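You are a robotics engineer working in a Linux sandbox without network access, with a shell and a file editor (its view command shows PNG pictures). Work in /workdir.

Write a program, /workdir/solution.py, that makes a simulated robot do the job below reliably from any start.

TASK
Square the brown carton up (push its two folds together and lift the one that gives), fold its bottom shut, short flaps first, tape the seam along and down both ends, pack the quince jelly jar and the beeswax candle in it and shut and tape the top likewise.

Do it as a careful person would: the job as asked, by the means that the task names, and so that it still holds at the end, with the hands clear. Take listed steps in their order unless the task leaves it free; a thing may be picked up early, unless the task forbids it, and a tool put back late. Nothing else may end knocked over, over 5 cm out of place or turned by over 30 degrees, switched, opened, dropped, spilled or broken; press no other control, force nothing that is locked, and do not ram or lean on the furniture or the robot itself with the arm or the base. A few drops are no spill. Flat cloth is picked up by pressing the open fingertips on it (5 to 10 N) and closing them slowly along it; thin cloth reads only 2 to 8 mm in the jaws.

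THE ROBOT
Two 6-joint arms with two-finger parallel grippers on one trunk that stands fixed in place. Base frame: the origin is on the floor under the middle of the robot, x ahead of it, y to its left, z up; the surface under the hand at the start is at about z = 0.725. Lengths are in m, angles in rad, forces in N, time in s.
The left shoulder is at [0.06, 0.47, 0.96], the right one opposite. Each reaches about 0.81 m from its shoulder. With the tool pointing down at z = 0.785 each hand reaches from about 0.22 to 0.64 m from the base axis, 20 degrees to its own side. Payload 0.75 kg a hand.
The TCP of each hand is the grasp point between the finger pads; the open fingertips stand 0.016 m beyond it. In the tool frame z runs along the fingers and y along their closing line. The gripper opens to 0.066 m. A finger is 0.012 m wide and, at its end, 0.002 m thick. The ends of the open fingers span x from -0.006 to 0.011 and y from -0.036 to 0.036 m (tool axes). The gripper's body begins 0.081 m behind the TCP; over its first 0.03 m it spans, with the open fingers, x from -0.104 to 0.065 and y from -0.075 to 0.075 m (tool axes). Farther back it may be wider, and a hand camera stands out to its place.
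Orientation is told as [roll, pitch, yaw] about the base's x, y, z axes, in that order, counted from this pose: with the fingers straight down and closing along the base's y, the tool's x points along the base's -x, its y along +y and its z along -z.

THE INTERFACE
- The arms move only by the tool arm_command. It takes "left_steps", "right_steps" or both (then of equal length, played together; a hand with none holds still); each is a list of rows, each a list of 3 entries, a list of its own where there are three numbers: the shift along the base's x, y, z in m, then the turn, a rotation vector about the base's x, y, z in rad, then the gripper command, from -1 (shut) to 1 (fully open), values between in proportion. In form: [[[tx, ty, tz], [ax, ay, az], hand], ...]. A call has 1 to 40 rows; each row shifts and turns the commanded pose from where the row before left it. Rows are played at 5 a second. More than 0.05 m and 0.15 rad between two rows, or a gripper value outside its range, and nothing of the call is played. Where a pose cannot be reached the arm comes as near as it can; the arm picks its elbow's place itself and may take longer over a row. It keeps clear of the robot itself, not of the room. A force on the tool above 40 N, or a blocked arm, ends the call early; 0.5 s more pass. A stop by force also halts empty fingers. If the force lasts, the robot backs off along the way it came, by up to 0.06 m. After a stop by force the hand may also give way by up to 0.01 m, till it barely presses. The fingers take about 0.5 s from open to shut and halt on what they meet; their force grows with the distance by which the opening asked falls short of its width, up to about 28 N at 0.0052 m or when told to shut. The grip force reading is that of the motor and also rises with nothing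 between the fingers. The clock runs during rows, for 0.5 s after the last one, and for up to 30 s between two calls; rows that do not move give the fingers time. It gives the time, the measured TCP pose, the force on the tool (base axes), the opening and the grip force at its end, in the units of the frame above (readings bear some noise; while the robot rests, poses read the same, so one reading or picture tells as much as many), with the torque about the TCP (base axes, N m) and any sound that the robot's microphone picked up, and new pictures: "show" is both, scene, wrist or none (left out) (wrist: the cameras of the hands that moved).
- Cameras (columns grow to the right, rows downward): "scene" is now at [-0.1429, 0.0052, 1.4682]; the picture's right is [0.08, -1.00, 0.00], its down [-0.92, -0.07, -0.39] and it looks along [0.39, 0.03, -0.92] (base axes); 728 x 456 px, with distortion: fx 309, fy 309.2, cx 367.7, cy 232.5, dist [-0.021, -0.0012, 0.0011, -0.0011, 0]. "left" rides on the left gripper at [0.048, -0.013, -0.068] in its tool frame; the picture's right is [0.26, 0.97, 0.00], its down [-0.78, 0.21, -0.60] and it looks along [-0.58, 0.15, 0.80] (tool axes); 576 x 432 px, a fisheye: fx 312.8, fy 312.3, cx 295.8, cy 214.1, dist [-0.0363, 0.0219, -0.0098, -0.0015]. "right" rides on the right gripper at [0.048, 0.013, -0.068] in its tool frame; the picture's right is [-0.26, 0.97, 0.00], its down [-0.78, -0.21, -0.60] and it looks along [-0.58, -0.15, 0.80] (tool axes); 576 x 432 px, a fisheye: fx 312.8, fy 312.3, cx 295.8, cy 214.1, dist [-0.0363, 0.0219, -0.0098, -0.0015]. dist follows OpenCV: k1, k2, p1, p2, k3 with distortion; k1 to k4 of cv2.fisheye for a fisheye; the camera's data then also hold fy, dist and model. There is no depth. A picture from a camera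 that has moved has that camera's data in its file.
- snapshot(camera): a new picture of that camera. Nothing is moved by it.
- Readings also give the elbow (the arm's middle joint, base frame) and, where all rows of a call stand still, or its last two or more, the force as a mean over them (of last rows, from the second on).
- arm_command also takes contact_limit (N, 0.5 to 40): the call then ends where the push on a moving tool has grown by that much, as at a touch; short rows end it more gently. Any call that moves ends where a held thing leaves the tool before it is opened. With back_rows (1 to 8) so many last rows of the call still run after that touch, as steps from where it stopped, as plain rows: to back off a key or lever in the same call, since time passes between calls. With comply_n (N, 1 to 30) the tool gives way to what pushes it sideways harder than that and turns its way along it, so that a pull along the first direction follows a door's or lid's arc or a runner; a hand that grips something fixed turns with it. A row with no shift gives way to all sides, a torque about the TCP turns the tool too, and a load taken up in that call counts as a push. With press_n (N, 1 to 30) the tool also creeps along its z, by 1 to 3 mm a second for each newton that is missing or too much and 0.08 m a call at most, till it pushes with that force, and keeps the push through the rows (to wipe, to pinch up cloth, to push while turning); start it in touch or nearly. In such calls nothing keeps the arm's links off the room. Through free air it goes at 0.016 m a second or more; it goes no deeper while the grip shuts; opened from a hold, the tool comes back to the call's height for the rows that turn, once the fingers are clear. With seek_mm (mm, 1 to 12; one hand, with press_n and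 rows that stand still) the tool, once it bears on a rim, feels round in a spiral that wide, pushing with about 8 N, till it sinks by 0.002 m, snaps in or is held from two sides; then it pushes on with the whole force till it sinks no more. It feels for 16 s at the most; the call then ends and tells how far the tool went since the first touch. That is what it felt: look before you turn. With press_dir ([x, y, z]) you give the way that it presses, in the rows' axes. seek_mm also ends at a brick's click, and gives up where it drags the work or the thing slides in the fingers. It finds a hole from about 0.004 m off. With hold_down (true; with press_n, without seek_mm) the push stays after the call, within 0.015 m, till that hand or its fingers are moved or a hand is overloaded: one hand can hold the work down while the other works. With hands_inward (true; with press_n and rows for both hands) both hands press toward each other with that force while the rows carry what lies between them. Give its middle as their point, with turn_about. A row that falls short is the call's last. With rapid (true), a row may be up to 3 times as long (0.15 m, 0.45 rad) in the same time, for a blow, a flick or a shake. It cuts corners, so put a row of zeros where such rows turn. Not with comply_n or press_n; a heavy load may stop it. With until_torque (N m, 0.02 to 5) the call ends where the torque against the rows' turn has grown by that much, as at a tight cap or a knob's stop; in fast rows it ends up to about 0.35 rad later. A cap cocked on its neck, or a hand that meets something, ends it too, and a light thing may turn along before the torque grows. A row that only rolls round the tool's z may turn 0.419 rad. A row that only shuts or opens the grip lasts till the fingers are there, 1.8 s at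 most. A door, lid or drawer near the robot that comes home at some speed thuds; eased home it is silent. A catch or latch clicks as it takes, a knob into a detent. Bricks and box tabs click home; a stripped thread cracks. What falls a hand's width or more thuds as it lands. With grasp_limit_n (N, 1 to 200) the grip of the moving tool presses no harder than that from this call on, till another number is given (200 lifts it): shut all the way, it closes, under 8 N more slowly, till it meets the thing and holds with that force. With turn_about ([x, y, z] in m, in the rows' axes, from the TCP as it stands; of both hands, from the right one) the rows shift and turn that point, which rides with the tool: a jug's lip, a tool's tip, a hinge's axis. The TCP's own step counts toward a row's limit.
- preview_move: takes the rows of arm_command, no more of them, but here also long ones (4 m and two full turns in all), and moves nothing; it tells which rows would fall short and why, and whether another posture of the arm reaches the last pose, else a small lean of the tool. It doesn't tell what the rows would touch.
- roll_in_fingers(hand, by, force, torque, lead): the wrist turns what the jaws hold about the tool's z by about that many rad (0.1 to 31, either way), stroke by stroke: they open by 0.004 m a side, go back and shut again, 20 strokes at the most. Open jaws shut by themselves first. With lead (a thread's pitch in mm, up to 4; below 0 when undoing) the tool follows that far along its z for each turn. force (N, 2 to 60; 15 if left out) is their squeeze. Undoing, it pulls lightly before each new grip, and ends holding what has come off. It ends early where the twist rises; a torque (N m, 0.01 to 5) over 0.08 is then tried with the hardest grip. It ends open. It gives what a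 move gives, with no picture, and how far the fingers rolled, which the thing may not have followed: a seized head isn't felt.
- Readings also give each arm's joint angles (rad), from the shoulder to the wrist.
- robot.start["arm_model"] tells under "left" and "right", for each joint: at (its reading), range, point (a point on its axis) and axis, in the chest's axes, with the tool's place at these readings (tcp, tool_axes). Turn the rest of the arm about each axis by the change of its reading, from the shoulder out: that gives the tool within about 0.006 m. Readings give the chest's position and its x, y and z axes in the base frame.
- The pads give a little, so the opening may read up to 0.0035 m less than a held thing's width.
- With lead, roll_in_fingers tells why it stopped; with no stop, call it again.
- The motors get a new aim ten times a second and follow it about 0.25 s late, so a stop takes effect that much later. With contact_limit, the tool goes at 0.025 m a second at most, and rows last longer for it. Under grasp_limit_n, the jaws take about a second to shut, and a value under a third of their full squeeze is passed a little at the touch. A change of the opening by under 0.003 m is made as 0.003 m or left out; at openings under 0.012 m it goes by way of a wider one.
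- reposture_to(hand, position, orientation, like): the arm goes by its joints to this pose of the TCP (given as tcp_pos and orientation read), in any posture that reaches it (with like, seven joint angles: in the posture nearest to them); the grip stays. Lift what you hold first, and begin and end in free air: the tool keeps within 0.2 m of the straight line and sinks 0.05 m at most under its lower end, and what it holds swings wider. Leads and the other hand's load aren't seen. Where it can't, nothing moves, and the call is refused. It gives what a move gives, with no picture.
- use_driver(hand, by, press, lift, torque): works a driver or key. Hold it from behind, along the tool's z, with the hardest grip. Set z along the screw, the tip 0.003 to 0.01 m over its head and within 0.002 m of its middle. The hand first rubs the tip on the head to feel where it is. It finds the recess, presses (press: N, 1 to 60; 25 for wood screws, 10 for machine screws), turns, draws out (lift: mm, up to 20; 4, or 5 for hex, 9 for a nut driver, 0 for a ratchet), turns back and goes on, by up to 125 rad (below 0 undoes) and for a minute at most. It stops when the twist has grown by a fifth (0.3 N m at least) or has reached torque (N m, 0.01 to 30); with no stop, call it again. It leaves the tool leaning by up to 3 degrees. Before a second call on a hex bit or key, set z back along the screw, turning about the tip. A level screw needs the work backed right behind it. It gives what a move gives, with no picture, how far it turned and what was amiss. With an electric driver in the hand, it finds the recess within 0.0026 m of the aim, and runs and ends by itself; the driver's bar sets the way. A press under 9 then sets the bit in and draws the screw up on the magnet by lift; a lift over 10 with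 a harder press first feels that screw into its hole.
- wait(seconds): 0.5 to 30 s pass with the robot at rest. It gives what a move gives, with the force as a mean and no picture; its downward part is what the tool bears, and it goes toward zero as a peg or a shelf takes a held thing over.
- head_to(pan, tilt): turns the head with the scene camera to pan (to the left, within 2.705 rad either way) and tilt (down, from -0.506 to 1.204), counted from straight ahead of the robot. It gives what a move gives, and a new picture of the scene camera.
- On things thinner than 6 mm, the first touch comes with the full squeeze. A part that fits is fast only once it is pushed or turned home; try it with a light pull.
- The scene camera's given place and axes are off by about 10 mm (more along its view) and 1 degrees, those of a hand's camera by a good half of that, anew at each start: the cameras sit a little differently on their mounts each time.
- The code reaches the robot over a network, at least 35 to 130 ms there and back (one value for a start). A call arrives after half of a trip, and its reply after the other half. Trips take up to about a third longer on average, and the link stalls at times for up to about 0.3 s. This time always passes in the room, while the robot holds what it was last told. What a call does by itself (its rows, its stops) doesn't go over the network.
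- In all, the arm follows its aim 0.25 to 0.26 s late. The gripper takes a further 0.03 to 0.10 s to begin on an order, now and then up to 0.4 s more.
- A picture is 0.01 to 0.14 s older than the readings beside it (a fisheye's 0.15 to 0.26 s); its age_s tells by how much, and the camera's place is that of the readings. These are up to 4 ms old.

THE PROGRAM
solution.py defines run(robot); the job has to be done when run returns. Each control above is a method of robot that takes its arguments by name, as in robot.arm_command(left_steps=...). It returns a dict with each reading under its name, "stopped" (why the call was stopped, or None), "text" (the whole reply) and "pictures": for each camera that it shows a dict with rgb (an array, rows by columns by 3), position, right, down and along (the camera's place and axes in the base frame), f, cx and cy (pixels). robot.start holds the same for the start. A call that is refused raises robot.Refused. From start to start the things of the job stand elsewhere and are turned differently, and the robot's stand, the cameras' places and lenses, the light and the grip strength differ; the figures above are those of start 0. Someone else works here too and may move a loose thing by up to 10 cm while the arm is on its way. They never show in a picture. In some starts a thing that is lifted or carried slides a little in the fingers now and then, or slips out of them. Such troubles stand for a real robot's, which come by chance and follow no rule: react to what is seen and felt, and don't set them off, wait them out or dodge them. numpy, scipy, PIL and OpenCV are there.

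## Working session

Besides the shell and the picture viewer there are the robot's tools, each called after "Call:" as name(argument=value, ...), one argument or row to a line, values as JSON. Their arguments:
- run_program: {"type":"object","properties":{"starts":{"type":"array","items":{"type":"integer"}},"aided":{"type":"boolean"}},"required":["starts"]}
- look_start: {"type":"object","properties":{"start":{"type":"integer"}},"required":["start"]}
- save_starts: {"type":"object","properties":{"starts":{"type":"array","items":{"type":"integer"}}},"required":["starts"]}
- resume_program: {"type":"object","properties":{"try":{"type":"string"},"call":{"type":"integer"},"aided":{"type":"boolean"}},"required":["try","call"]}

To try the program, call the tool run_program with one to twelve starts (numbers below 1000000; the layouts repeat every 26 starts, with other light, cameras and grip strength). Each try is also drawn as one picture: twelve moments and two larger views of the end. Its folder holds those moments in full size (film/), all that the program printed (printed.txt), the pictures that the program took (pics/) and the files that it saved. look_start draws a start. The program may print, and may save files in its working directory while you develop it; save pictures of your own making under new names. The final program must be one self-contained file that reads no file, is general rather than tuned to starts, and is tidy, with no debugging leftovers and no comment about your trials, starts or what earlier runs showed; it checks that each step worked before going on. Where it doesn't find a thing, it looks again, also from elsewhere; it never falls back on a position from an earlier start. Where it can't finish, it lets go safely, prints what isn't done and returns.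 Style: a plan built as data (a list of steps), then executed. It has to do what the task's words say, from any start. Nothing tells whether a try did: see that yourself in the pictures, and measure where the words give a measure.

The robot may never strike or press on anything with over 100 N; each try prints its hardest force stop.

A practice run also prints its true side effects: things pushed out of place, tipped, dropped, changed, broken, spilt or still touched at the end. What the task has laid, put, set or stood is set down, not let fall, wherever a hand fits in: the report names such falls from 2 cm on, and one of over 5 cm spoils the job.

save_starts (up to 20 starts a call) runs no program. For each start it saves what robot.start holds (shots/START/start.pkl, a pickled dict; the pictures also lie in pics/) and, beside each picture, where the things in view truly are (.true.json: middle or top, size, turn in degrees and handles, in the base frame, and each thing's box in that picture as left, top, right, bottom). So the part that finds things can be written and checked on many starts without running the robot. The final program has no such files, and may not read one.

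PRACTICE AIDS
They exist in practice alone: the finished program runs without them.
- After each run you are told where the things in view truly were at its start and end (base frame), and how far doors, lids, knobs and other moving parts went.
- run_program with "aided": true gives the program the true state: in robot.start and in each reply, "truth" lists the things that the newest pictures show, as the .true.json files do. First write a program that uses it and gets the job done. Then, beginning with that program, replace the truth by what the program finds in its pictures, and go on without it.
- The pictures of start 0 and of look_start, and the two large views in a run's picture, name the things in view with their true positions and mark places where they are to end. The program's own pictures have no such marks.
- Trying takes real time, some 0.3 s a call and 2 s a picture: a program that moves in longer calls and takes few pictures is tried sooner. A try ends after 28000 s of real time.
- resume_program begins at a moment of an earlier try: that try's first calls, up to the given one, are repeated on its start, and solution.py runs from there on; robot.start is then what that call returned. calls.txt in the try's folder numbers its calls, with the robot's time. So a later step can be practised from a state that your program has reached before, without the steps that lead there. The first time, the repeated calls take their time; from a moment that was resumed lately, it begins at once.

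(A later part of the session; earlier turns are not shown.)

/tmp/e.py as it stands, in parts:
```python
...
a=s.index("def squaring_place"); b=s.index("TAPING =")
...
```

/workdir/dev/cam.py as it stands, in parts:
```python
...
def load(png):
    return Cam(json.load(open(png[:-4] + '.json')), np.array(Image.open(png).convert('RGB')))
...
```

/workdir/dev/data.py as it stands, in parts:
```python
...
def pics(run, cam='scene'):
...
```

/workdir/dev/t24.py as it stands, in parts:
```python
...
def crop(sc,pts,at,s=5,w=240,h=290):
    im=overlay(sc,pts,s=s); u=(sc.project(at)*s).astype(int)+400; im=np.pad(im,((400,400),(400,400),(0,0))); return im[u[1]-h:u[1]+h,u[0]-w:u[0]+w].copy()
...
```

```bash
cd /workdir/dev; cat eye3.py eye4.py; cat t55.py vh.py lg.py; cat dbg.py dbg2.py logwrap.py
```

```text
class Rod:
    """A round rod or, with a higher power, a boxy one, along the last of its axes. colours: of its side and its ends."""

    def __init__(self, centre, size, colours, axes=np.eye(3), power=2):
        self.centre, self.half, self.colours, self.axes, self.power = np.array(centre), np.array(size) / 2, colours, axes, power
        turn = np.linspace(0, 2 * np.pi, int(np.clip(size[0] * 500, 14, 48)), endpoint=False) + .1
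        ring = np.c_[np.cos(turn), np.sin(turn), 0 * turn]
        self.ring = ring / np.linalg.norm(ring, power, axis=1, keepdims=True) * self.half @ axes.T
        self.end, self.along = self.half[2] * axes[:, 2], np.linspace(-.9, .9, 2 + int(size[2] / .007))[:, None]

    def holds(self, points):
        q = np.abs((points - self.centre) @ self.axes) / (self.half - .0008)
        return (np.linalg.norm(q[..., :2], self.power, axis=-1) < 1) & (q[..., 2] < 1)

    def edges(self, eye):
        """Points of the rims and of the outline seen from the eye, and their tangents."""
        way = np.cross(self.axes[:, 2], eye - self.centre) @ self.axes * self.half
        outline = np.sign(way) * np.abs(way) ** (1 / (self.power - 1))
        outline = outline / np.linalg.norm(outline, self.power) * self.half @ self.axes.T
        round_ = np.roll(self.ring, 1, 0) - np.roll(self.ring, -1, 0)
        points = [self.ring + self.end, self.ring - self.end, self.along * self.end + outline, self.along * self.end - outline]
        tangents = np.vstack([round_, round_, np.tile(self.end, (2 * len(self.along), 1))])
        return self.centre + np.vstack(points), tangents / np.linalg.norm(tangents, axis=1, keepdims=True)

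    def patches(self):
        sides = [(self.ring[::2, None] + half * self.end).reshape(-1, 3) for half in np.array_split(.8 * self.along, 2)]
        ends = np.vstack([k * self.ring[::2] + end * self.end for k in (.5, .82) for end in (-1, 1)])
        return [(self.centre + points, self.colours[i // 2]) for i, points in enumerate(sides + [ends]) if self.colours[i // 2]]


def unhidden(points, eye, rods):
    rays = (eye - points) / np.linalg.norm(eye - points, axis=1, keepdims=True)
    path = points + np.arange(0, .16, .002)[:, None, None] * rays
    return ~np.any([rod.holds(path).any(0) for rod in rods], 0)


def rods_scorer(scene, rods, pose, row, hiders=(), strict=False):
    """Scores rows of parameters by the edges and colours that are in view at this one. pose gives their origins and axes.
    If strict, no colour may be wanting."""
    origin, axes = (a[0] for a in pose(np.array([row])))

    def in_view(points):
        return unhidden(points, eye, rods) & unhidden(origin + points @ axes.T, scene.place, [*hiders, BOARD_ROD])
    eye = (scene.place - origin) @ axes
    points, tangents = (np.vstack(a) for a in zip(*[rod.edges(eye) for rod in rods]))
    points, tangents = (a[in_view(points)] for a in (points, tangents))
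    patches = [(spots[seen], colour) for rod in rods for spots, colour in rod.patches() for seen in [in_view(spots)] if seen.sum() > 2]

    def score(rows, level, hidden_worth=.4):
        origin, axes = pose(rows)
        origin, axes = origin[:, None], axes.transpose(0, 2, 1)
        edge, hidden = scene.edginess(origin + points @ axes, tangents @ axes, level)
        hues = np.array([scene.hue(colour, origin + spots @ axes) for spots, colour in patches])
        return ((edge + hidden_worth * hidden).mean(1) + 1.5 * hues.mean(0)) * (ramp(hues.min(0), 0, .6) if strict else 1)
    return score


BOARD_ROD = Rod([(BOARD[0] + BOARD[1]) / 2, 0, BOARD[3] - .005], [BOARD[1] - BOARD[0], 2 * BOARD[2], .01], (None, None), power=40)
GUN_ROLL = np.array([-.1055, .059, -.001])
GUN = [Rod(GUN_ROLL, [.105, .105, .049], ('orange', 'orange')),
       Rod(GUN_ROLL, [.072, .072, .052], (None, 'sage')),
       Rod([0, 0, 0], [.024, .024, .052], (None, 'black')),
       Rod([-.231, .033, 0], [.034, .02, .125], ('green', 'green'), Ry(np.pi / 2), 4)]
ITEMS = {JAR: [Rod([0, 0, .0535], [.047, .047, .024], ('orange', 'orange')),
               Rod([0, 0, .021], [.047, .047, .042], (None, None)),
               Rod([0, 0, .027], [.048, .048, .027], ('pale', None))],
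         CANDLE: [Rod([0, 0, .0275], [.046, .046, .055], ('orange', 'orange'))]}


def on_level(z):
    """Makes poses of rows of x, y and yaw."""
    return lambda rows: (np.c_[rows[:, :2], np.full(len(rows), z)], Rot.from_rotvec(rows[:, 2:] * Z).as_matrix())


def circle(radius, count=16):
    return radius * np.array([heading(a) for a in np.arange(count) * 2 * np.pi / count])


def find_gun(scene):
    """The gun that lies on the table, and how well it fits."""
    pose, spots = on_level(TABLE + .029), grid(np.arange(.2, .7, .006), np.arange(-.62, .1, .006), [TABLE + .054])
    core, roll = (scene.hue(c, spots[:, None] + circle(r)) for c, r in (('green', .026), ('orange', .044)))
    middle = spots[(core + roll).argmax()]

    def about_roll(rows):
        origin, axes = pose(rows)
        return origin - axes @ (GUN_ROLL * [1, 1, 0]), axes
    rows = grid(middle[:1], middle[1:2], rad(np.arange(-180, 180, 10)))
    row = rows[rods_scorer(scene, GUN, about_roll, rows[18])(rows, 2).argmax()]
    score = rods_scorer(scene, GUN, about_roll, row)
    row = climb(score, row, [.005, .005, .09], (2, 1, 1, 0, 0, 0, 0), 80)
    return Spot(about_roll(row[None])[0][0] + Rz(row[2]) @ GUN_MASS, row[2]), score(row[None], 0, 0)[0]


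def find_held_gun(scene, roller, axes, hand, hiders):
    """The gun's roller and axes near the given ones, and how well they fit.
    It lies flat between the pads, but may have swivelled there, and the wrist may have rolled within its play."""
    spread = np.array([.006, .0035, .005, .06, .11, .13])
    pivot, level = axes.T @ (hand.p - roller), rot(np.cross(hand.R[:, 1], axes[:, 1])) @ axes

    def pose(rows):
        turned = Rot.from_rotvec(rows[:, 3:] @ hand.R.T).as_matrix() @ level
        return hand.p + rows[:, :3] @ hand.R.T - turned @ pivot, turned

    def fit(row, share, levels):
        likeness = rods_scorer(scene, GUN, pose, row, hiders)

        def score(rows, level):
            return likeness(rows, level) - .02 * ((rows / spread) ** 2).sum(1)
        row = climb(score, row, share * spread, levels)
        return score(row[None], 0)[0], row
    starts = (0, 0), (-.14, 0), (.14, 0), (0, -.17), (0, .17)
    row = max((fit(np.r_[0, 0, 0, 0, start], .7, (2, 2, 1, 1, 1, 0)) for start in starts), key=lambda fit: fit[0])[1]
    quality, row = fit(row, .3, (1, 0, 0, 0, 0, 0, 0))
    return tuple(a[0] for a in pose(row[None])), quality


def find_item(scene, name, around=(.45, .27), reach=.26):
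    """A thing that stands on the tray or on the table, and how well it fits."""
    def scorer(row, z):
        return rods_scorer(scene, ITEMS[name], on_level(z), row, strict=True)

    def fit(row):
        z = TRAY if scene.hue('green', np.r_[row[:2], TRAY] + circle(.035)[None])[0] > .25 else TABLE
        score = scorer(row, z)
        row = climb(score, row, [.004, .004, 0], (1, 1, 0, 0, 0), 64)
        return Spot(np.r_[row[:2], z]), score(row[None], 0, 0)[0]
    shifts = np.arange(-reach, reach, .006)
    tried = grid(around[0] + shifts, around[1] + shifts, [0])
    return max(map(fit, peaks(tried, scorer(np.r_[around[:2], 0], TRAY)(tried, 1), [.02, .02, 1], 5)), key=lambda fit: fit[1])


WORKING_GAZE, OTHER_GAZES = (0., .95), ((.4, 1.15), (-.4, 1.15))
ENOUGH = {'carton': 1.27, 'tape gun': 2.2, JAR: 2.7, CANDLE: 2.7}


class Eyes:
    def __init__(self, arms):
        self.arms, self.mount = arms, np.zeros(6)

    def gaze(self, pan, tilt):
        return self.arms.note(self.arms.robot.head_to(pan=pan, tilt=tilt))['pictures']['scene']

    def calibrate(self):
        self.mount = camera_mount([self.gaze(*gaze) for gaze in ((.6, 1.2), (-.6, 1.2), (0., 1.2), WORKING_GAZE)])

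    def scene(self, camera='scene'):
        picture = self.arms.note(self.arms.robot.snapshot(camera=camera))['pictures'][camera]
        return Scene(picture, self.mount * (camera == 'scene'))

    def search(self, name, finder):
        """What the finder sees well enough, if need be with the head turned elsewhere."""
        found, quality = finder(self.scene())
        if quality < ENOUGH[name]:
            print('   not seen', name, 'q %.2f' % quality)  #D
            others = [finder(Scene(self.gaze(*gaze), self.mount)) for gaze in OTHER_GAZES]
            found, quality = max(others, key=lambda fit: fit[1])
            self.gaze(*WORKING_GAZE)
        self.report(name, found, quality)  #D
        demand(quality >= ENOUGH[name], f'the {name} is not to be seen')
        return found

    def carton(self, priors):
        return self.search('carton', lambda scene: max((find_carton(scene, prior) for prior in priors), key=lambda fit: fit[1]))

    def carton_stayed(self, carton, within=.009):
        found, quality = find_carton(self.scene(), carton, rigid=True)
        if self.arms.now: self.arms.state()  #D
        print('   stayed? %.0f mm q %.2f' % (found.off(carton) * 1e3, quality))  #D
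        return found.off(carton) < within and quality > 1.05

    def gun(self):
        return self.search('tape gun', find_gun)

    def gun_stayed(self, gun):
        found, quality = find_gun(self.scene())
        print('   gun stayed? %.0f mm q %.2f' % (found.off(gun) * 1e3, quality))  #D
        return found.off(gun) < .008 and quality > ENOUGH['tape gun']

    def held_gun(self, roller, axes, hand, box, on_seam):
        """The gun's roller and axes; the given ones, if too little of it shows. The seam's height tells how far away it is."""
        hider = Rod(box.top - .085 * Z, [LONG + 2 * CARD, WIDE + 2 * CARD, .17], (None, None), Rz(box.yaw), 40)
        scene = self.scene()
        seen, quality = find_held_gun(scene, roller, axes, hand, [hider])
        self.report('held', (seen, (roller, axes)), quality)  #D
        roller, axes = seen if quality > 1.6 else (roller, axes)
        ray = roller - scene.place
        return roller + on_seam * np.clip(box.on_seam(0)[2] - roller[2], -.02, .02) * ray / ray[2], axes

    def item(self, name):
        return self.search(name, lambda scene: find_item(scene, name))

    def item_under_hand(self, name, item):
        found, quality = find_item(self.scene('left'), name, item.p, .04)
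        print('   under hand q %.2f' % quality, np.round((found.p - item.p) * 1e3))  #D
        return found.off(item) < .02 and quality > 2.5

    def clutter(self):
        """Points of the table that other things take up, and those of them that tall things do."""
        scene, spots = self.scene(), grid(np.arange(.22, .8, .006), np.arange(-.45, .55, .006), [TABLE])
        specks = spots[:, None] + circle(.003, 4)
        tray = spots[(scene.hue('green', specks + .012 * Z) > .7) & (spots[:, 1] > 0)]
        tall = [spots[scene.hue('white', specks) > .7], X[None]]
        gun, quality = find_gun(scene)
        if quality > ENOUGH['tape gun']:
            tall += [gun.point(point)[None] for rod in GUN for point in rod.edges(Y + Z)[0]]
        for name in ITEMS:
            item, quality = find_item(scene, name)
            if quality > ENOUGH[name]:
                tall.append(item.p + circle(.025))
        return np.vstack(tall + [tray])[:, :2], np.vstack(tall)[:, :2]

    def bare_pieces(self, box):
        """How many pieces of the strip are wanting on the seam and at the top of the near end."""
        scene = self.scene()
        seam = [box.top + (k - 5.5) * CELL * box.u + CARD / 2 * Z for k in range(12)]
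        spots = np.array(seam + [box.top - (LONG / 2 + CARD) * box.u - down * Z for down in (.008, .023)])[:, None]
        on, beside = (scene.project(spots + np.outer([-aside, aside], box.d)) for aside in (.01, .043))
        orange = scene.warm + scene.light / 2200
        print('   tape', pixels(orange, on).mean(1).round(2), pixels(orange, beside).mean(1).round(2))  #D
        return int((pixels(orange, on).mean(1) < np.median(pixels(orange, beside)) + .075).sum())
import pickle, sys, glob, numpy as np
L = pickle.load(open(glob.glob('../runs/' + sys.argv[1])[0] + '/log.pkl', 'rb'))
k = next(i for i, (n, kw, r) in enumerate(L) if 'left the tool' in (r.get('stopped') or ''))
for i in range(k - 3, k + 5):
    n, kw, r = L[i]; g = [t for t in r.get('truth') or [] if 'gun' in t['name']]
    print(i, n[:4], r.get('clock'), len(kw.get('right_steps', [])), r.get('right_tcp_pos'), r.get('right_opening'), r.get('right_grasp_force'), r.get('heard'), [(t['centre'], t['yaw'], t['tilt'], t['foot_top_z']) for t in g])
import numpy as np, cv2, json, glob, pickle, time, sys
from PIL import Image
from scipy.optimize import least_squares
from scipy.spatial import cKDTree
np.set_printoptions(precision=3, suppress=True, linewidth=200)
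import os
for _f in ['head.py', 'kin_old.py', 'kin.py', 'arms.py', 'model.py', 'job1.py'] + sorted(glob.glob('/workdir/dev/eye[0-9].py')): exec(compile(open(os.path.join('/workdir/dev', _f)).read(), _f, 'exec'))
from data import pics
def load(f):
    d = json.load(open(f[:-4] + '.json')); d['rgb'] = np.array(Image.open(f).convert('RGB')); return d
def shot(n):
    f = f'/workdir/shots/{n}/pics/000_scene.png'; T = json.load(open(f[:-4] + '.true.json')); T = T if isinstance(T, list) else T['things']
    return load(f), {x['name'].replace('brown carton ', ''): x for x in T}
def true_carton(T):
    exs = [s * np.array(T[n]['axis']) for n, s in (('front bottom flap', -1), ('back bottom flap', 1), ('front top flap', 1), ('back top flap', -1)) if n in T]
    eys = [-np.array(T[n]['axis']) for n in ('left wall', 'back wall', 'right wall') if n in T]
    w = [T[n]['now'] for n in ('left wall', 'right wall') if n in T] + [180 - T[n]['now'] for n in ('back wall',) if n in T]
    if not exs or not eys or 'brown carton' not in T: return None
    ex = unit(np.mean(exs, 0)); ey = np.mean(eys, 0); ey = unit(ey - ex * (ey @ ex)); ez = np.cross(ex, ey); th = rad(w[0])
    d = np.cos(th) * ex + np.sin(th) * ez; c = np.array(T['brown carton']['centre']) + .0018 * ez + .0645 * d
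    g = lambda n, e, df=0: rad(T[f'{n} {e} flap']['now']) if f'{n} {e} flap' in T else df
    if abs(ez[2]) > .998:
        u = ex if ex[1] < 0 else -ex; d = d if d[2] > 0 else -d
        return Carton('lying', c[0], c[1], np.arctan2(u[1], u[0]), np.arccos(u @ d), taped=g('front', 'bottom') > 1.4 or g('back', 'bottom') > 1.4)
    if abs(ey[2]) > .998:
        st = 'inverted' if ey[2] < 0 else 'upright'; e = 'bottom' if st == 'inverted' else 'top'
        u = ex if ex[1] < 0 else -ex; far = np.cross(Z, u); lo = ('front', 'back') if d @ far > 0 else ('back', 'front'); d = d if d @ far > 0 else -d
        l = [g(lo[0], e, g(lo[1], e)), g(lo[1], e, g(lo[0], e))]; s = g('left', e, g('right', e, 1.8 if max(l) > .3 else 0))
        return Carton(st, c[0], c[1], np.arctan2(u[1], u[0]), np.arccos(u @ d), [s, s] + l)
def overlay(scene, pts, col=(0, 255, 255), im=None, s=3):
    if im is None: im = cv2.resize(scene.rgb.astype(np.uint8), None, fx=s, fy=s, interpolation=cv2.INTER_CUBIC)
    for q in scene.project(pts): cv2.circle(im, (int((q[0] + .5) * s), int((q[1] + .5) * s)), 1, col, -1)
    return im
def carton_pts(scene, c):
    m = CartonModel(c); row = np.r_[c.x, c.y, c.yaw, c.angle, c.flaps[1:]]; o, a = m.axes(row)
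    return (o[0] + m.points @ a[0])[m.in_view(row, scene.place)]
_cal = {}
def cal(run):
    if run not in _cal:
        P = [load(p['file']) for p in pics(run) if p['call'] == 'head_to']; m = camera_mount(P); _cal[run] = m
    return _cal[run]
import sys, pickle
from kin import *
np.set_printoptions(precision=4, suppress=True, linewidth=200)
log = pickle.load(open(sys.argv[1] + '/log.pkl', 'rb')); h = sys.argv[2]; a, b = int(sys.argv[3]), int(sys.argv[4])
p = np.array(log[0][2][h + '_tcp_pos']); R = rpy2R(log[0][2][h + '_orientation'])
for i, (n, kw, r) in enumerate(log):
    for t, w, g in kw.get(h + '_steps', []): p = p + t; R = rot(w) @ R
    if a <= i < b and kw.get(h + '_steps'):
        q = joints(r, h); qo = ik(h, p, R); qo = min(qo, key=lambda x: np.abs(x - q).sum()) if qo else q * np.nan
        print(i, len(kw[h + '_steps']), 'order', p, 'at', np.array(r[h + '_tcp_pos']), 'q', q.round(2), 'dq', (qo - q).round(3), 'F', r[h + '_ft_force'], r['stopped'] or '', [l for l in r['text'].split('\n') if 'reach' in l or 'short' in l])
import pickle, copy, traceback
STATES, MOCK, OPT = {}, False, globals().get('OPT', {})
def _pack(v):
    if isinstance(v, Way): return ('__way', v.p.copy(), v.R.copy(), v.wrench.copy(), v.grip)
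    if type(v).__name__ == 'Carton': return ('__carton', {n: getattr(v, n) for n in ('stance', 'x', 'y', 'yaw', 'angle', 'flaps', 'taped')})
    if type(v).__name__ == 'Spot': return ('__spot', v.p.copy(), v.yaw)
    if type(v) is dict: return {k: _pack(x) for k, x in v.items()}
    if type(v) is list: return [_pack(x) for x in v]
    return copy.deepcopy(v)
def _unpack(v):
    if isinstance(v, tuple) and v and isinstance(v[0], str):
        if v[0] == '__way': return Way(v[1], v[2], v[3][:3], v[4], v[3][3:])
        if v[0] == '__carton': return Carton(**v[1])
        if v[0] == '__spot': return Spot(v[1], v[2])
    if type(v) is dict: return {k: _unpack(x) for k, x in v.items()}
    if type(v) is list: return [_unpack(x) for x in v]
    return v
np.set_printoptions(precision=3, suppress=True, linewidth=200)
_demand = demand
def demand(c, why):
    if not c and MOCK and 'reach' not in why and 'flip' not in why: return
    _demand(c, why)
_Arms = Arms
class Arms(_Arms):
    job = None
    def __init__(s, robot):
        global MOCK
        MOCK = getattr(robot._r, 'mock', 0) is True
        s.T = {}; s.now = {}; s.sounds = []; super().__init__(robot); s.note(robot.start)
    def row(s, h, way):
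        if MOCK and OPT.get('stiff'): way = way.moved(grip=way.grip); s.load[h], l = None, s.load[h]; r = super().row(h, way); s.load[h] = l; return r
        return super().row(h, way)
    def note(s, r):
        if r.get('truth'):
            s.now = {t['name'].replace('brown carton ', ''): t for t in r['truth']}; s.T.update(s.now)
        for l in r.get('text', '').split('\n'):
            if 'out of reach' in l: print('   !!!', l[:200])
        if r.get('heard') and set(str(r['heard']).replace(',', ' ').split()) - {'rip', 'snap'}: print('   ))', r['heard'])
        if r.get('stopped'): print('   STOP', r['stopped'][:110])
        super().note(r)
        if s.job is not None and 'left_tcp_pos' in r:
            STATES[round(s.last['clock'], 1)] = dict(arms=_pack({k: v for k, v in s.__dict__.items() if k not in ('robot', 'last', 'now', 'job', 'T')}), index=s.index,
                job=_pack({k: v for k, v in s.job.__dict__.items() if k not in ('arms', 'eyes')}), mount=getattr(s.job.eyes, 'mount', None))
        return r
    def world(s, **kw):
        if MOCK: s.robot._r.world(**kw)
    def show(s, tag, *hs):
        for h in hs or HANDS:
            a, g = s.at(h), s.goal[h]
            print(tag, h[0], 't', s.last['clock'], *([np.degrees(np.delete(s.last[h + '_joint angles'], 2)).round()] if MOCK else []), 'p', a.p, 'e', np.round((a.p - g.p) * 1000), np.round(np.degrees(rvec(a.R @ g.R.T))), 'F', s.last[h + '_ft_force'], 'op', s.opening(h))
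    def snap(s, c='scene', say=True):
        r = s.note(s.robot.snapshot(camera=c))
        if say and r.get('truth'): s.state()
        return r['pictures'][c]
    def state(s):
        T = s.now; g = lambda n: ('%.0f' % (T[n]['now'] + 0.01)) if n in T else '?'
        w = [T[n]['now'] for n in ('left wall', 'right wall') if n in T] + [180 - T[n]['now'] for n in ('back wall',) if n in T]
        o = ['wall', '%.0f' % w[0] if w else '?']
        for e in ('bottom', 'top'): o += [e[0] + '[' + ' '.join(g(f'{k} {e} flap') for k in ('left', 'right', 'front', 'back')) + ']']
        for n, t in T.items():
            if n == 'brown carton' or (('jar' in n or 'candle' in n) and t['centre'][1] < .2): o.append(f"{n[-3:]} {t['centre']} y{t['yaw']} t{t['tilt']}")
            elif 'tape' in n and 'gun' not in n: o.append(str(t))
        print('   TRUE', *o)
def restore(job, setbacks):
    a = job.arms; a.index = 0
    if 'RESUME' in globals():
        S = pickle.loads(RESUME); a.__dict__.update(_unpack(S['arms'])); job.__dict__.update(_unpack(S['job'])); job.eyes.mount = S['mount']; a.index = S['index']
        if MOCK: a.robot._r.pose = {h: (a.order[h].p, a.order[h].R) for h in HANDS}
    a.job = job; a.index = OPT.get('start', a.index)
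    if OPT.get('recover'):
        job.recover(); a.index -= PLAN[a.index].back
    if 'pre' in OPT: exec(OPT['pre'], globals(), {'job': job})
    return a.index
def mark(job, index, setbacks):
    a = job.arms; a.index = index; a.wait(.5); name = PLAN[index].action.__name__ if index < len(PLAN) else 'end'
    STATES[round(a.last['clock'], 1)]['before'] = name
    print('==== STEP', index, name, 't', a.last['clock'])
    return index == OPT.get('stop')
def setback(job, trouble, setbacks):
    print('   at t', job.arms.last['clock'], ' '.join(f'{f.name}:{f.lineno}' for f in traceback.extract_tb(trouble.__traceback__)[1:]))
    if not MOCK: job.arms.snap()
    return MOCK or sum(setbacks.values()) >= OPT.get('setbacks', 6)
def true_carton(T):
    exs = [s * np.array(T[n]['axis']) for n, s in (('front bottom flap', -1), ('back bottom flap', 1), ('front top flap', 1), ('back top flap', -1)) if n in T]
    eys = [-np.array(T[n]['axis']) for n in ('left wall', 'back wall', 'right wall') if n in T]
    w = [T[n]['now'] for n in ('left wall', 'right wall') if n in T] + [180 - T[n]['now'] for n in ('back wall',) if n in T]
    if not exs or not eys or 'brown carton' not in T: return None
    ex = unit(np.mean(exs, 0)); ey = np.mean(eys, 0); ey = unit(ey - ex * (ey @ ex)); ez = np.cross(ex, ey); th = rad(w[0])
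    d = np.cos(th) * ex + np.sin(th) * ez; c = np.array(T['brown carton']['centre']) + .0018 * ez + .0645 * d
    u = ex if ex[1] < 0 else -ex
    if abs(ez[2]) > .99: return Carton('lying', c[0], c[1], np.arctan2(u[1], u[0]), np.arccos(u @ (d if d[2] > 0 else -d)))
    if abs(ey[2]) > .99: return Carton('inverted' if ey[2] < 0 else 'upright', c[0], c[1], np.arctan2(u[1], u[0]), np.arccos(u @ (d if d @ np.cross(Z, u) > 0 else -d)))
def true_gun(g, R):
    hc = np.array(g['centre']) - g['handles'][0]; d = unit(hc); z = unit(np.cross(d, -R[:, 1])); x = rot(-z * np.arcsin(.185)) @ d; A0 = np.array([x, np.cross(z, x), z]).T
    def f(v):
        A = A0 @ rot(v); yaw = rad(g['yaw'])
        return np.r_[(A @ [.094, .0176, 0] - hc) / .0004, (A[2, 2] - np.cos(rad(g['tilt']))) / .005, (A[1, 0] * np.cos(yaw) - A[0, 0] * np.sin(yaw)) / (.005 * np.hypot(*A[:2, 0]) + 2e-4),
                     (np.abs(A[2]) @ [.307, .125, .058] - np.diff(g['foot_top_z'])[0]) / .001, v / .5]
    A = A0 @ rot(least_squares(f, np.zeros(3), diff_step=None, xtol=1e-4).x)
    return np.array(g['handles'][0]) + A @ [.234, -.034, 0], A
def _report(s, name, f, q):
    T = s.arms.now; e = ''
    if name == 'carton':
        c = true_carton(T)
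        if c: e = ('STANCE ' + c.stance if c.stance != f.stance else '') + 'err ' + str(np.r_[(f.x - c.x) * 1e3, (f.y - c.y) * 1e3, np.degrees([f.yaw - c.yaw, f.angle - c.angle])].round())
        print('   seen carton', f.stance, f.c[:2], 'yaw %.0f angle %.0f' % (np.degrees(f.yaw), np.degrees(f.angle)), np.degrees(f.flaps[1:]).round(), 'q %.2f' % q, e)
        if T: s.arms.state()
    elif name == 'held':
        (o1, A1), (o0, A0) = f
        if 'green tape gun' in T:
            o, A = true_gun(T['green tape gun'], s.arms.at('right').R); e = 'err ' + str(np.round(((o1 if q > 1.6 else o0) - o) @ A1 * 1e3)) + str(np.degrees(rvec(A.T @ A1)).round())
        print('   held q %.2f' % q, 'change', np.round((o1 - o0) @ A0 * 1e3), np.degrees(rvec(A0.T @ A1)).round(), e)
    elif name == 'tape gun':
        if 'green tape gun' in T:
            g = T['green tape gun']; e = 'err %s %.0f tilt %s' % (np.round((f.point(np.array([-.234, .034, 0])) - g['handles'][0]) * 1e3), np.degrees(f.yaw) - g['yaw'], g['tilt'])
        print('   seen gun', f.p, 'yaw %.0f q %.2f' % (np.degrees(f.yaw), q), e)
    else:
        if name in T: e = 'err %s tilt %s' % (np.round((f.p - T[name]['centre'])[:2] * 1e3), T[name]['tilt'])
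        print('   seen', name, f.p, 'q %.2f' % q, e)
Eyes.report = _report


import pickle as _pk
_run = run
class _Log:
    def __init__(s, r):
        s._r = r; s.start = r.start; s.Refused = r.Refused; s.log = [('start', {}, s._strip(r.start))]
    def _strip(s, r):
        r = dict(r); r['pictures'] = {c: {k: (v if k != 'rgb' else int(np.asarray(v, np.int64).sum())) for k, v in p.items()} for c, p in (r.get('pictures') or {}).items()}; return r
    def __getattr__(s, n):
        def f(**kw):
            r = getattr(s._r, n)(**kw); s.log.append((n, kw, s._strip(r))); return r
        return f
def run(robot):
    import sys, traceback
    L = _Log(robot); mock = getattr(robot, 'mock', False) is True
    if mock: return _run(L)
    out = sys.stdout; sys.stdout = open('log.txt', 'w', buffering=1); note = ''
    try: _run(L)
    except Exception as e:
        note = 'EXC %r at %s' % (e, ' '.join(f'{f.name}:{f.lineno}' for f in traceback.extract_tb(e.__traceback__)[2:])); print(note)
    finally:
        sys.stdout = out; _pk.dump(L.log, open('log.pkl', 'wb')); _pk.dump(STATES, open('states.pkl', 'wb'))
        print(*[l[:160] for l in open('log.txt').read().split('\n') if l.startswith(('EXC', '>>', 'Not ', 'Done', 'Setback'))][-12:], sep='\n')
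```

```bash
cd /workdir/dev; cat > t55.py <<'E'
import pickle, sys, glob, numpy as np
L = pickle.load(open(glob.glob('../runs/' + sys.argv[1])[0] + '/log.pkl', 'rb'))
t0 = float(sys.argv[2]) if len(sys.argv) > 2 else 0
k = next(i for i, (n, kw, r) in enumerate(L) if 'left the tool' in (r.get('stopped') or '') and r['clock'] > t0)
for i in range(k - 4, k + 4):
    n, kw, r = L[i]; g = [t for t in r.get('truth') or [] if 'gun' in t['name']]
    print(i, n[:4], r.get('clock'), len(kw.get('right_steps', [])), r.get('right_tcp_pos'), r.get('right_opening'), r.get('right_grasp_force'), r.get('heard'), r.get('stopped'), [(t['centre'], t['yaw'], t['tilt'], t['foot_top_z']) for t in g])
E
python3 t55.py 097_start32 300; python3 t55.py 097_start39 300; python3 t55.py 091_start22 250; grep -l "left the tool" ../runs/*/log.txt | wc -l; ls ../runs | wc -l
```

```text
167 arm_ 328.4 8 [0.3191, -0.3589, 0.7472] 0.0218 9.4 None None [([0.376, -0.337, 0.754], 3.0, 0, [0.725, 0.783])]
168 arm_ 332.2 16 [0.3768, -0.3537, 0.8727] 0.0223 10.7 None None [([0.429, -0.333, 0.84], 2.0, 42, [0.713, 0.968])]
169 arm_ 333.8 5 [0.3771, -0.3537, 0.873] 0.0218 31.4 None None [([0.429, -0.333, 0.841], 2.0, 42, [0.712, 0.969])]
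170 arm_ 338.5 21 [0.4932, -0.3664, 0.9937] 0.0218 32.6 None None [([0.505, -0.375, 0.925], -138.0, 88, [0.767, 1.083])]
171 arm_ 341.2 9 [0.5098, -0.2695, 1.1089] 0.0 25.1 thud stopped in row 8 (right hand): the held thing left the tool; the commanded pose is now the measured one [([0.605, -0.346, 0.774], 146.0, 90, [0.661, 0.888])]
172 snap None 0 None None None None None [([0.605, -0.346, 0.774], 146.0, 90, [0.661, 0.888])]
173 wait 342.3 0 [0.5098, -0.2695, 1.1089] 0.0 25.1 None None [([0.605, -0.346, 0.774], 146.0, 90, [0.661, 0.888])]
174 arm_ 343.5 3 [0.5093, -0.2695, 1.108] 0.0 25.3 None None [([0.605, -0.346, 0.774], 146.0, 90, [0.661, 0.888])]
173 arm_ 348.0 8 [0.3235, -0.3678, 0.7456] 0.0224 9.9 None None [([0.381, -0.358, 0.754], -4.0, 0, [0.725, 0.783])]
174 arm_ 351.9 16 [0.3833, -0.3746, 0.8716] 0.0226 11.1 None None [([0.436, -0.363, 0.839], -6.0, 42, [0.709, 0.968])]
175 arm_ 353.5 5 [0.3833, -0.3746, 0.8717] 0.0222 31.7 None None [([0.436, -0.363, 0.839], -6.0, 42, [0.709, 0.968])]
176 arm_ 358.3 21 [0.4863, -0.4036, 0.9802] 0.0218 30.6 None None [([0.506, -0.41, 0.926], 106.0, 99, [0.768, 1.085])]
177 arm_ 360.5 10 [0.4988, -0.3294, 1.0525] 0.0 25.7 None stopped in row 6 (right hand): the held thing left the tool; the commanded pose is now the measured one [([0.445, -0.442, 0.752], 152.0, 176, [0.713, 0.792])]
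178 snap None 0 None None None None None [([0.444, -0.444, 0.753], 152.0, 174, [0.711, 0.795])]
179 wait 361.8 0 [0.4988, -0.3294, 1.0525] 0.0 25.8 None None [([0.445, -0.443, 0.752], 151.0, 176, [0.712, 0.793])]
180 arm_ 363.0 3 [0.4993, -0.3293, 1.0512] 0.0 26.1 None None [([0.444, -0.444, 0.752], 151.0, 175, [0.711, 0.794])]
148 arm_ 284.0 5 [0.3164, -0.2688, 0.8059] 0.0659 0.1 None None [([0.378, -0.259, 0.754], -9.0, 0, [0.725, 0.783])]
149 arm_ 284.8 1 [0.3197, -0.2666, 0.8012] 0.0659 0.1 None None [([0.378, -0.259, 0.754], -9.0, 0, [0.725, 0.783])]
150 arm_ 286.2 4 [0.3176, -0.2684, 0.7472] 0.0659 0.0 None None [([0.378, -0.259, 0.754], -9.0, 0, [0.725, 0.783])]
151 arm_ 290.6 8 [0.3186, -0.2673, 0.7466] 0.0236 10.0 None None [([0.379, -0.257, 0.754], -9.0, 0, [0.725, 0.783])]
152 arm_ 293.9 16 [0.3379, -0.2666, 0.8112] 0.0 4.1 None stopped in row 8 (right hand): the held thing left the tool; the commanded pose is now the measured one [([0.38, -0.254, 0.754], -5.0, 0, [0.725, 0.783])]
153 snap None 0 None None None None None [([0.38, -0.254, 0.754], -5.0, 0, [0.725, 0.783])]
154 wait 295.1 0 [0.3379, -0.2666, 0.8112] 0.0 4.5 None None [([0.38, -0.254, 0.754], -5.0, 0, [0.725, 0.783])]
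155 arm_ 296.9 6 [0.3383, -0.2646, 0.9685] 0.0 4.4 None None [([0.38, -0.254, 0.754], -5.0, 0, [0.725, 0.783])]
25
145
```

```bash
cd /workdir/dev; for f in $(grep -l "left the tool" ../runs/*/log.txt); do echo $f $(awk '/==== STEP/{s=$4} /STOP.*left the tool/{printf "%s ", s}' $f); done; cat ../runs/097_start32/printed.txt | head -20; ls ../runs/097_start32
```

```text
../runs/076_start15/log.txt t
../runs/077_start2/log.txt t
../runs/077_start9/log.txt t
../runs/078_start15/log.txt t
../runs/078_start7/log.txt t t
../runs/080_start15/log.txt t
../runs/081_start7/log.txt fold_short
../runs/082_start1/log.txt take_gun
../runs/082_start15/log.txt fold_short fold_short
../runs/087_start2/log.txt fold_short fold_short
../runs/087_start21/log.txt tape_seam
../runs/089_start22/log.txt fold_short fold_short
../runs/091_start22/log.txt fold_short take_gun pack
../runs/091_start4/log.txt fold_short
../runs/091_start5/log.txt fold_short
../runs/095_start15/log.txt fold_short fold_short
../runs/095_start19/log.txt fold_short fold_short
../runs/095_start2/log.txt fold_short
../runs/095_start21/log.txt fold_short
../runs/097_start26/log.txt fold_short fold_short
../runs/097_start29/log.txt fold_short
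../runs/097_start32/log.txt fold_short take_gun
../runs/097_start36/log.txt fold_short fold_short
../runs/097_start39/log.txt take_gun
../runs/097_start40/log.txt fold_short
>> try 0.0015 0.007 68.0
Setback (take the tape gun): stopped in row 8 (right hand): the held thing left the tool; the commanded pose is now the measured one
Setback (take the tape gun): the tape gun is not to be seen
Setback (take the tape gun): the tape gun is not to be seen
Setback (take the tape gun): the tape gun is not to be seen
Setback (take the tape gun): the tape gun is not to be seen
Not done: take the tape gun; tape the far end of the bottom; tape the seam of the bottom; tape the near end of the bottom; put the tape gun back; check the tape
calls.txt
film
film.png
log.pkl
log.txt
pics
printed.txt
solution.py
states.pkl
```

```bash
cd /workdir/dev; python3 t55.py 082_start1 100 | cut -c1-230; cat > t56.py <<'E'
import pickle, sys, glob, numpy as np
L = pickle.load(open(glob.glob('../runs/' + sys.argv[1])[0] + '/log.pkl', 'rb'))
t0 = float(sys.argv[2]) if len(sys.argv) > 2 else 0
k = next(i for i, (n, kw, r) in enumerate(L) if 'left the tool' in (r.get('stopped') or '') and r['clock'] > t0)
for i in range(k - 3, k + 4):
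    n, kw, r = L[i]; g = [t for t in r.get('truth') or [] if 'jar' in t['name'] or 'candle' in t['name']]
    print(i, n[:4], r.get('clock'), len(kw.get('left_steps', [])), r.get('left_tcp_pos'), r.get('left_opening'), r.get('heard'), (r.get('stopped') or '')[:20], [(t['centre'], t['tilt']) for t in g])
E
python3 t56.py 091_start22 500; python3 - <<'E'
import pickle
L = pickle.load(open('../runs/097_start39/log.pkl', 'rb')); last=None
for i,(n,kw,r) in enumerate(L[177:],177):
    g = [t for t in r.get('truth') or [] if 'gun' in t['name']]
    if g and (last is None or abs(g[0]['centre'][1]-last)>.012): last=g[0]['centre'][1]; print(i, r.get('clock'), g[0]['centre'], g[0]['yaw'], g[0]['tilt'], g[0]['handles'])
print([ (t['name'], t.get('centre'), t.get('size')) for t in L[0][2]['truth'] if 'carton' not in t['name']])
E
```

```text
291 arm_ 507.9 8 [0.3039, -0.4016, 0.7472] 0.022 10.2 None None [([0.36, -0.387, 0.754], 0.0, 0, [0.725, 0.783])]
292 arm_ 512.0 16 [0.3627, -0.4027, 0.8726] 0.022 10.2 None None [([0.416, -0.387, 0.841], 0.0, 41, [0.717, 0.965])]
293 arm_ 513.6 5 [0.3633, -0.4028, 0.874] 0.0216 31.8 None None [([0.416, -0.387, 0.842], 0.0, 41, [0.717, 0.966])]
294 arm_ 518.4 21 [0.4741, -0.4245, 0.9903] 0.0216 31.2 None None [([0.492, -0.432, 0.933], 149.0, 92, [0.776, 1.09])]
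295 arm_ 520.7 11 [0.4902, -0.3396, 1.0623] 0.0 25.8 None stopped in row 6 (right hand): the held thing left the tool; the commanded pose is now the measured one [([0.447, -0.284, 0.754], -158.0, 0, [0.725, 0.783])]
296 snap None 0 None None None None None [([0.447, -0.284, 0.754], -158.0, 0, [0.725, 0.783])]
297 wait 521.8 0 [0.4902, -0.3396, 1.0623] 0.0 25.5 None None [([0.447, -0.284, 0.754], -158.0, 0, [0.725, 0.783])]
298 arm_ 523.0 3 [0.4899, -0.3394, 1.0614] 0.0 25.9 None None [([0.447, -0.284, 0.754], -158.0, 0, [0.725, 0.783])]
409 arm_ 710.7 3 [0.3367, 0.3163, 0.791] 0.0659 None  [([0.354, -0.004, 0.762], 1), ([0.339, 0.314, 0.76], 0)]
410 arm_ 711.5 1 [0.3368, 0.3163, 0.7884] 0.0659 None  [([0.354, -0.004, 0.762], 1), ([0.339, 0.314, 0.76], 0)]
411 arm_ 714.5 7 [0.3374, 0.317, 0.7874] 0.0452 None  [([0.354, -0.004, 0.762], 1), ([0.339, 0.318, 0.76], 0)]
412 arm_ 716.6 10 [0.3394, 0.3168, 0.8884] 0.0167 None stopped in row 6 (le [([0.354, -0.004, 0.762], 1), ([0.35, 0.326, 0.76], 0)]
413 snap None 0 None None None  [([0.354, -0.004, 0.762], 1), ([0.35, 0.326, 0.76], 0)]
414 wait 717.9 0 [0.3401, 0.3165, 0.8884] 0.0 None  [([0.354, -0.004, 0.762], 1), ([0.35, 0.326, 0.76], 0)]
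415 arm_ 719.1 3 [0.3399, 0.3173, 0.9695] 0.0 None  [([0.354, -0.004, 0.762], 1), ([0.35, 0.326, 0.76], 0)]
177 360.5 [0.445, -0.442, 0.752] 152.0 176 [[0.519, -0.502, 0.746]]
189 391.5 [0.442, -0.455, 0.752] 150.0 174 [[0.514, -0.516, 0.746]]
207 434.0 [0.44, -0.469, 0.752] 148.0 176 [[0.509, -0.533, 0.746]]
225 463.8 [0.436, -0.481, 0.753] 146.0 174 [[0.504, -0.547, 0.746]]
245 507.5 [0.433, -0.495, 0.752] 144.0 176 [[0.499, -0.563, 0.746]]
260 538.2 [0.429, -0.507, 0.753] 143.0 174 [[0.493, -0.577, 0.746]]
[('quince jelly jar', [0.444, 0.289, 0.763], [0.05, 0.05, 0.066]), ('beeswax candle', [0.355, 0.303, 0.76], [0.046, 0.046, 0.061]), ('gift tray', [0.4, 0.296, 0.732], [0.17, 0.2, 0.014]), ('green tape gun', [0.381, -0.356, 0.754], [0.307, 0.125, 0.058])]
```

```bash
cd /workdir/dev; cat mont.py data.py; ls ../runs/097_start39/pics | tail -8; ls ../runs/097_start32/pics | tail -8; cat mock.py | head -120
```

```text
import sys
from PIL import Image, ImageDraw
def mont(files, cols=3, scale=1.0, out='/workdir/v/a.png', crop=None, rot=False):
    ims=[Image.open(f).convert('RGB') for f in files]
    if rot: ims=[i.rotate(180) if 'scene' not in f else i for i,f in zip(ims,files)]
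    if crop: ims=[i.crop(crop) for i in ims]
    ims=[i.resize((int(i.width*scale),int(i.height*scale)),Image.LANCZOS) for i in ims]
    w=max(i.width for i in ims); h=max(i.height for i in ims)
    W=Image.new('RGB',(w*min(cols,len(ims)),h*((len(ims)+cols-1)//cols)))
    for k,(i,f) in enumerate(zip(ims,files)):
        ImageDraw.Draw(i).text((3,3),f.split('/')[-1],fill=(0,255,255))
        W.paste(i,((k%cols)*w,(k//cols)*h))
    W.save(out)
if __name__=='__main__':
    import argparse
    a=argparse.ArgumentParser(); a.add_argument('files',nargs='+'); a.add_argument('-c',type=int,default=3); a.add_argument('-s',type=float,default=1); a.add_argument('-o',default='/workdir/v/a.png'); a.add_argument('-k'); a.add_argument('-r',action='store_true')
    a=a.parse_args(); mont(a.files,a.c,a.s,a.o,tuple(map(int,a.k.split(','))) if a.k else None,a.r)
"""Pictures of a run, with their step, truth and the hands' readings."""
import pickle, glob, os, numpy as np, json
from PIL import Image
def pics(run, cam='scene'):
    d = glob.glob('/workdir/runs/' + run + '*')[0]
    L = pickle.load(open(d + '/log.pkl', 'rb')); S = pickle.load(open(d + '/states.pkl', 'rb'))
    ends = sorted((t, v['after']) for t, v in S.items() if 'after' in v)
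    cache = d + f'/sums_{cam}.pkl'
    if not os.path.exists(cache): pickle.dump({int(np.asarray(Image.open(f).convert('RGB'), np.int64).sum()): f for f in glob.glob(d + f'/pics/*_{cam}.png')}, open(cache, 'wb'))
    sums = pickle.load(open(cache, 'rb')); out = []; last = None
    for i, (n, kw, r) in enumerate(L):
        if 'left_tcp_pos' in r: last = r
        p = r.get('pictures', {}).get(cam)
        if p and p['rgb'] in sums:
            t = last['clock']
            out.append(dict(file=sums[p['rgb']], call=n, kw=kw, t=t, step=next((s for e, s in ends if e >= t), '?'), last=last,
                            truth={x['name'].replace('brown carton ', ''): x for x in r.get('truth') or []}))
    return out
289_scene.json
289_scene.png
290_scene.json
290_scene.png
291_scene.json
291_scene.png
296_scene.json
296_scene.png
278_scene.json
278_scene.png
279_scene.json
279_scene.png
280_scene.json
280_scene.png
285_scene.json
285_scene.png
"""Kinematic dry run: python3 mock.py RUNDIR CALL  |  python3 mock.py shots/N"""
import sys, pickle, runpy, copy, json, os
sys.path.insert(0, '/workdir/dev')
from geo import *
GP = gun_pts()
class Mock:
    mock = True
    class Refused(Exception): pass
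    def __init__(s, src, call=None):
        s.truth = {}
        if call is None:
            st = pickle.load(open(src + '/start.pkl', 'rb'))
            for c in ('scene', 'left', 'right'):
                for t in json.load(open(f'{src}/pics/000_{c}.true.json'))['things']: s.truth[t['name']] = t
        else:
            log = pickle.load(open(src + '/log.pkl', 'rb')); st = {}
            for n, kw, r in log[:call + 1 if call >= 0 else None]:
                st.update(r)
                for t in r.get('truth') or []: s.truth[t['name']] = t
        s.st = st; st['truth'] = list(s.truth.values()); s.start = copy.deepcopy(st); s.n = 0
        if call is not None and 'RESUME' in open('/workdir/dev/mocked.py').read()[:40000]: s.fix = True
        s.pose = {h: (np.array(st[h + '_tcp_pos']), rpy2R(st[h + '_orientation'])) for h in SH}
    def reply(s): s.n += 1; s.st['stopped'] = None; s.st['text'] = ''; s.st['mock'] = True; s.st['pictures'] = {'scene': None, 'left': None, 'right': None}; r = copy.deepcopy(s.st); r['pictures'] = {c: {} for c in r['pictures']}; return r
    W = {}
    C = None
    def world(s, **kw):
        if 'carton' in kw:
            c = kw.pop('carton'); v = np.cross(c.t, c.u)
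            if c.stance == 'lying': s.C = (c.c, np.column_stack([c.u, Z, c.t]), np.array([.1 + .0645 * abs(np.cos(c.angle)), .002 + .0645 * np.sin(c.angle), .1165]))
            else:
                up = .066 * max(np.cos(c.flaps).max(), 0); lo = .725; hi = c.top[2] + up
                s.C = (np.r_[c.c[:2], (lo + hi) / 2], np.column_stack([c.u, v, Z]), np.array([.1035, .068, (hi - lo) / 2]))
        s.W.update(kw)
    def clash(s, worst):
        P = {h: arm_pts(h, joints(s.st, h), s.st[h + '_opening']) for h in SH}; d = {}
        far = {h: P[h][np.linalg.norm(P[h] - s.pose[h][0], axis=1) > .045] for h in SH}
        d['hands'] = dpts(P['left'], P['right'])
        for h in SH:
            d[h + '-board'] = dboard(P[h]); d[h + '-table'] = far[h][:, 2].min() - .725
            if s.travel and s.C: d[h + '-travel'] = dbox(P[h], *s.C)
            for n, b in s.W.items():
                if n != 'gun' and b is not None: d[h + '-' + n] = dbox(far[h], *b)
        if s.W.get('gun') is not None:
            p, R = s.pose['right']; o, G = s.W['gun']; g = p + (o + GP @ G.T) @ R.T
            d['gun-left'] = dpts(g, P['left']); d['gun-board'] = dboard(g); body = GP[:, 0] < -.03
            d['gun-table'] = g[:, 2].min() - .725
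            for n, b in s.W.items():
                if n != 'gun' and b is not None: d['gun-' + n] = dbox(g[body], *b)
        for k, v in d.items(): worst[k] = min(worst.get(k, 9), v)
    def arm_command(s, **kw):
        hs = [h for h in SH if kw.get(h + '_steps')]; bad = {}; worst = {}
        n = len(kw[hs[0] + '_steps']); assert n <= 40
        touch = 'contact_limit' in kw
        import traceback; s.travel = any(f.name == 'travel' for f in traceback.extract_stack())
        if touch: n = max(1, int(n * .55))
        for i in range(n):
            for h in hs:
                t, a, g = kw[h + '_steps'][i]; p, R = s.pose[h]; q = joints(s.st, h)
                assert np.linalg.norm(t) <= .05 and np.linalg.norm(a) <= .15 and -1 <= g <= 1, (t, a, g)
                p = p + t; R = rot(a) @ R; qs = ik(h, p, R)
                if not qs: bad[h] = ('reach', p)
                else:
                    q1 = min(qs, key=lambda x: np.abs(x - q).sum())
                    if margin(q1) < 0 or np.abs(q1 - q).max() > .6: bad[h] = ('limit/jump', np.degrees(q).round(), np.degrees(q1).round())
                    q = q1; worst[h + '-limit'] = min(worst.get(h + '-limit', 9), margin(q) / 5); worst[h + '-q5'] = min(worst.get(h + '-q5', 9), abs(q[4]) / 10)
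                s.pose[h] = p, R; s.st[h + '_tcp_pos'] = np.round(p, 4).tolist(); s.st[h + '_orientation'] = R2rpy(R).tolist(); s.st[h + '_joint angles'] = np.insert(q, 2, 0).tolist()
                s.st[h + '_opening'] = round((g + 1) * .033, 4)
            s.clash(worst)
        if bad: print('!!!!!!', bad)
        near = {k: round(float(v), 3) for k, v in worst.items() if v < float(os.environ.get('NEAR', .015)) and (k.split('-')[0] not in SH or k.split('-')[0] in hs)}
        if near:
            import traceback
            st = [f for f in traceback.extract_stack() if 'mocked' in f.filename and f.name not in ('move', 'f', 'place', 'travel', 'settle', 'shift')]
            print('   ## near', f'{st[-1].name}:{st[-1].lineno}', near)
        s.st['clock'] = round(s.st['clock'] + .5 + .2 * n, 1)
        r = s.reply()
        if touch: r['stopped'] = 'touch'
        return r
    def reposture_to(s, hand, position, orientation, like):
        s.pose[hand] = np.array(position), rpy2R(orientation); s.st[hand + '_tcp_pos'] = position; s.st[hand + '_orientation'] = orientation; s.st[hand + '_joint angles'] = like
        if margin(np.delete(like, 2)) < 0: print('!!!!! post', hand, np.degrees(like).round())
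        return s.reply()
    def __getattr__(s, n): return lambda **kw: s.reply()
if __name__ == '__main__':
    runpy.run_path('/workdir/dev/mocked.py')['run'](Mock(sys.argv[1], int(sys.argv[2]) if len(sys.argv) > 2 else None))
```

```bash
cd /workdir/dev; python3 - <<'E'
from PIL import Image
fs=['../runs/097_start39/pics/296_scene.png','../runs/097_start32/pics/285_scene.png']
import glob
from data import pics
P=[p for p in pics('097_start39') if 330<p['t']<345]; print([(p['file'],p['t']) for p in P])
Q=[p for p in pics('097_start39') if 362<p['t']<380]; print([(p['file'],p['t']) for p in Q])
fs=[Q[0]['file'],fs[1],P[0]['file']]
ims=[Image.open(f).convert('RGB').crop((400,150,680,370)).resize((700,550),Image.LANCZOS) for f in fs]
W=Image.new('RGB',(1400,1100))
for k,i in enumerate(ims): W.paste(i,(k%2*700,k//2*550))
W.paste(Image.open(fs[0]).convert('RGB').resize((700,438)),(700,550))
W.save('/workdir/v/a.png')
E
grep -n "def gun_pts" -A14 geo.py
```

```text
[('/workdir/runs/097_start39/pics/195_scene.png', 337.8)]
[('/workdir/runs/097_start39/pics/210_scene.png', 370.9)]
21:def gun_pts():
22-    a = np.linspace(0, 2 * np.pi, 20, endpoint=False); P = []
23-    for z in (-.029, 0, .025):
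24-        P += [np.c_[.012 * np.cos(a[::2]), .012 * np.sin(a[::2]), z + 0 * a[::2]], np.c_[-.11 + .055 * np.cos(a), .058 + .055 * np.sin(a), z + 0 * a], [[-.014, .026, z]]]
25-    P += [boxpts([-.295, .023, -.015], [-.174, .045, .015], (8, 2, 2)), [[-.174 * k, -.008 + .03 * k, -.029] for k in np.linspace(0, 1, 10)]]
26-    return np.vstack(P)
27-def dbox(P, c, A, half):
28-    d = np.abs((P - c) @ A) - half
29-    return (np.linalg.norm(np.maximum(d, 0), axis=1) + np.minimum(d.max(1), 0)).min()
30-def dboard(P): return dbox(P, np.array([-.1, 0, .733]), np.eye(3), np.array([.3, .7, .1]))
31-def dpts(P, Q):
32-    from scipy.spatial import cKDTree
33-    return cKDTree(P).query(Q)[0].min()
```

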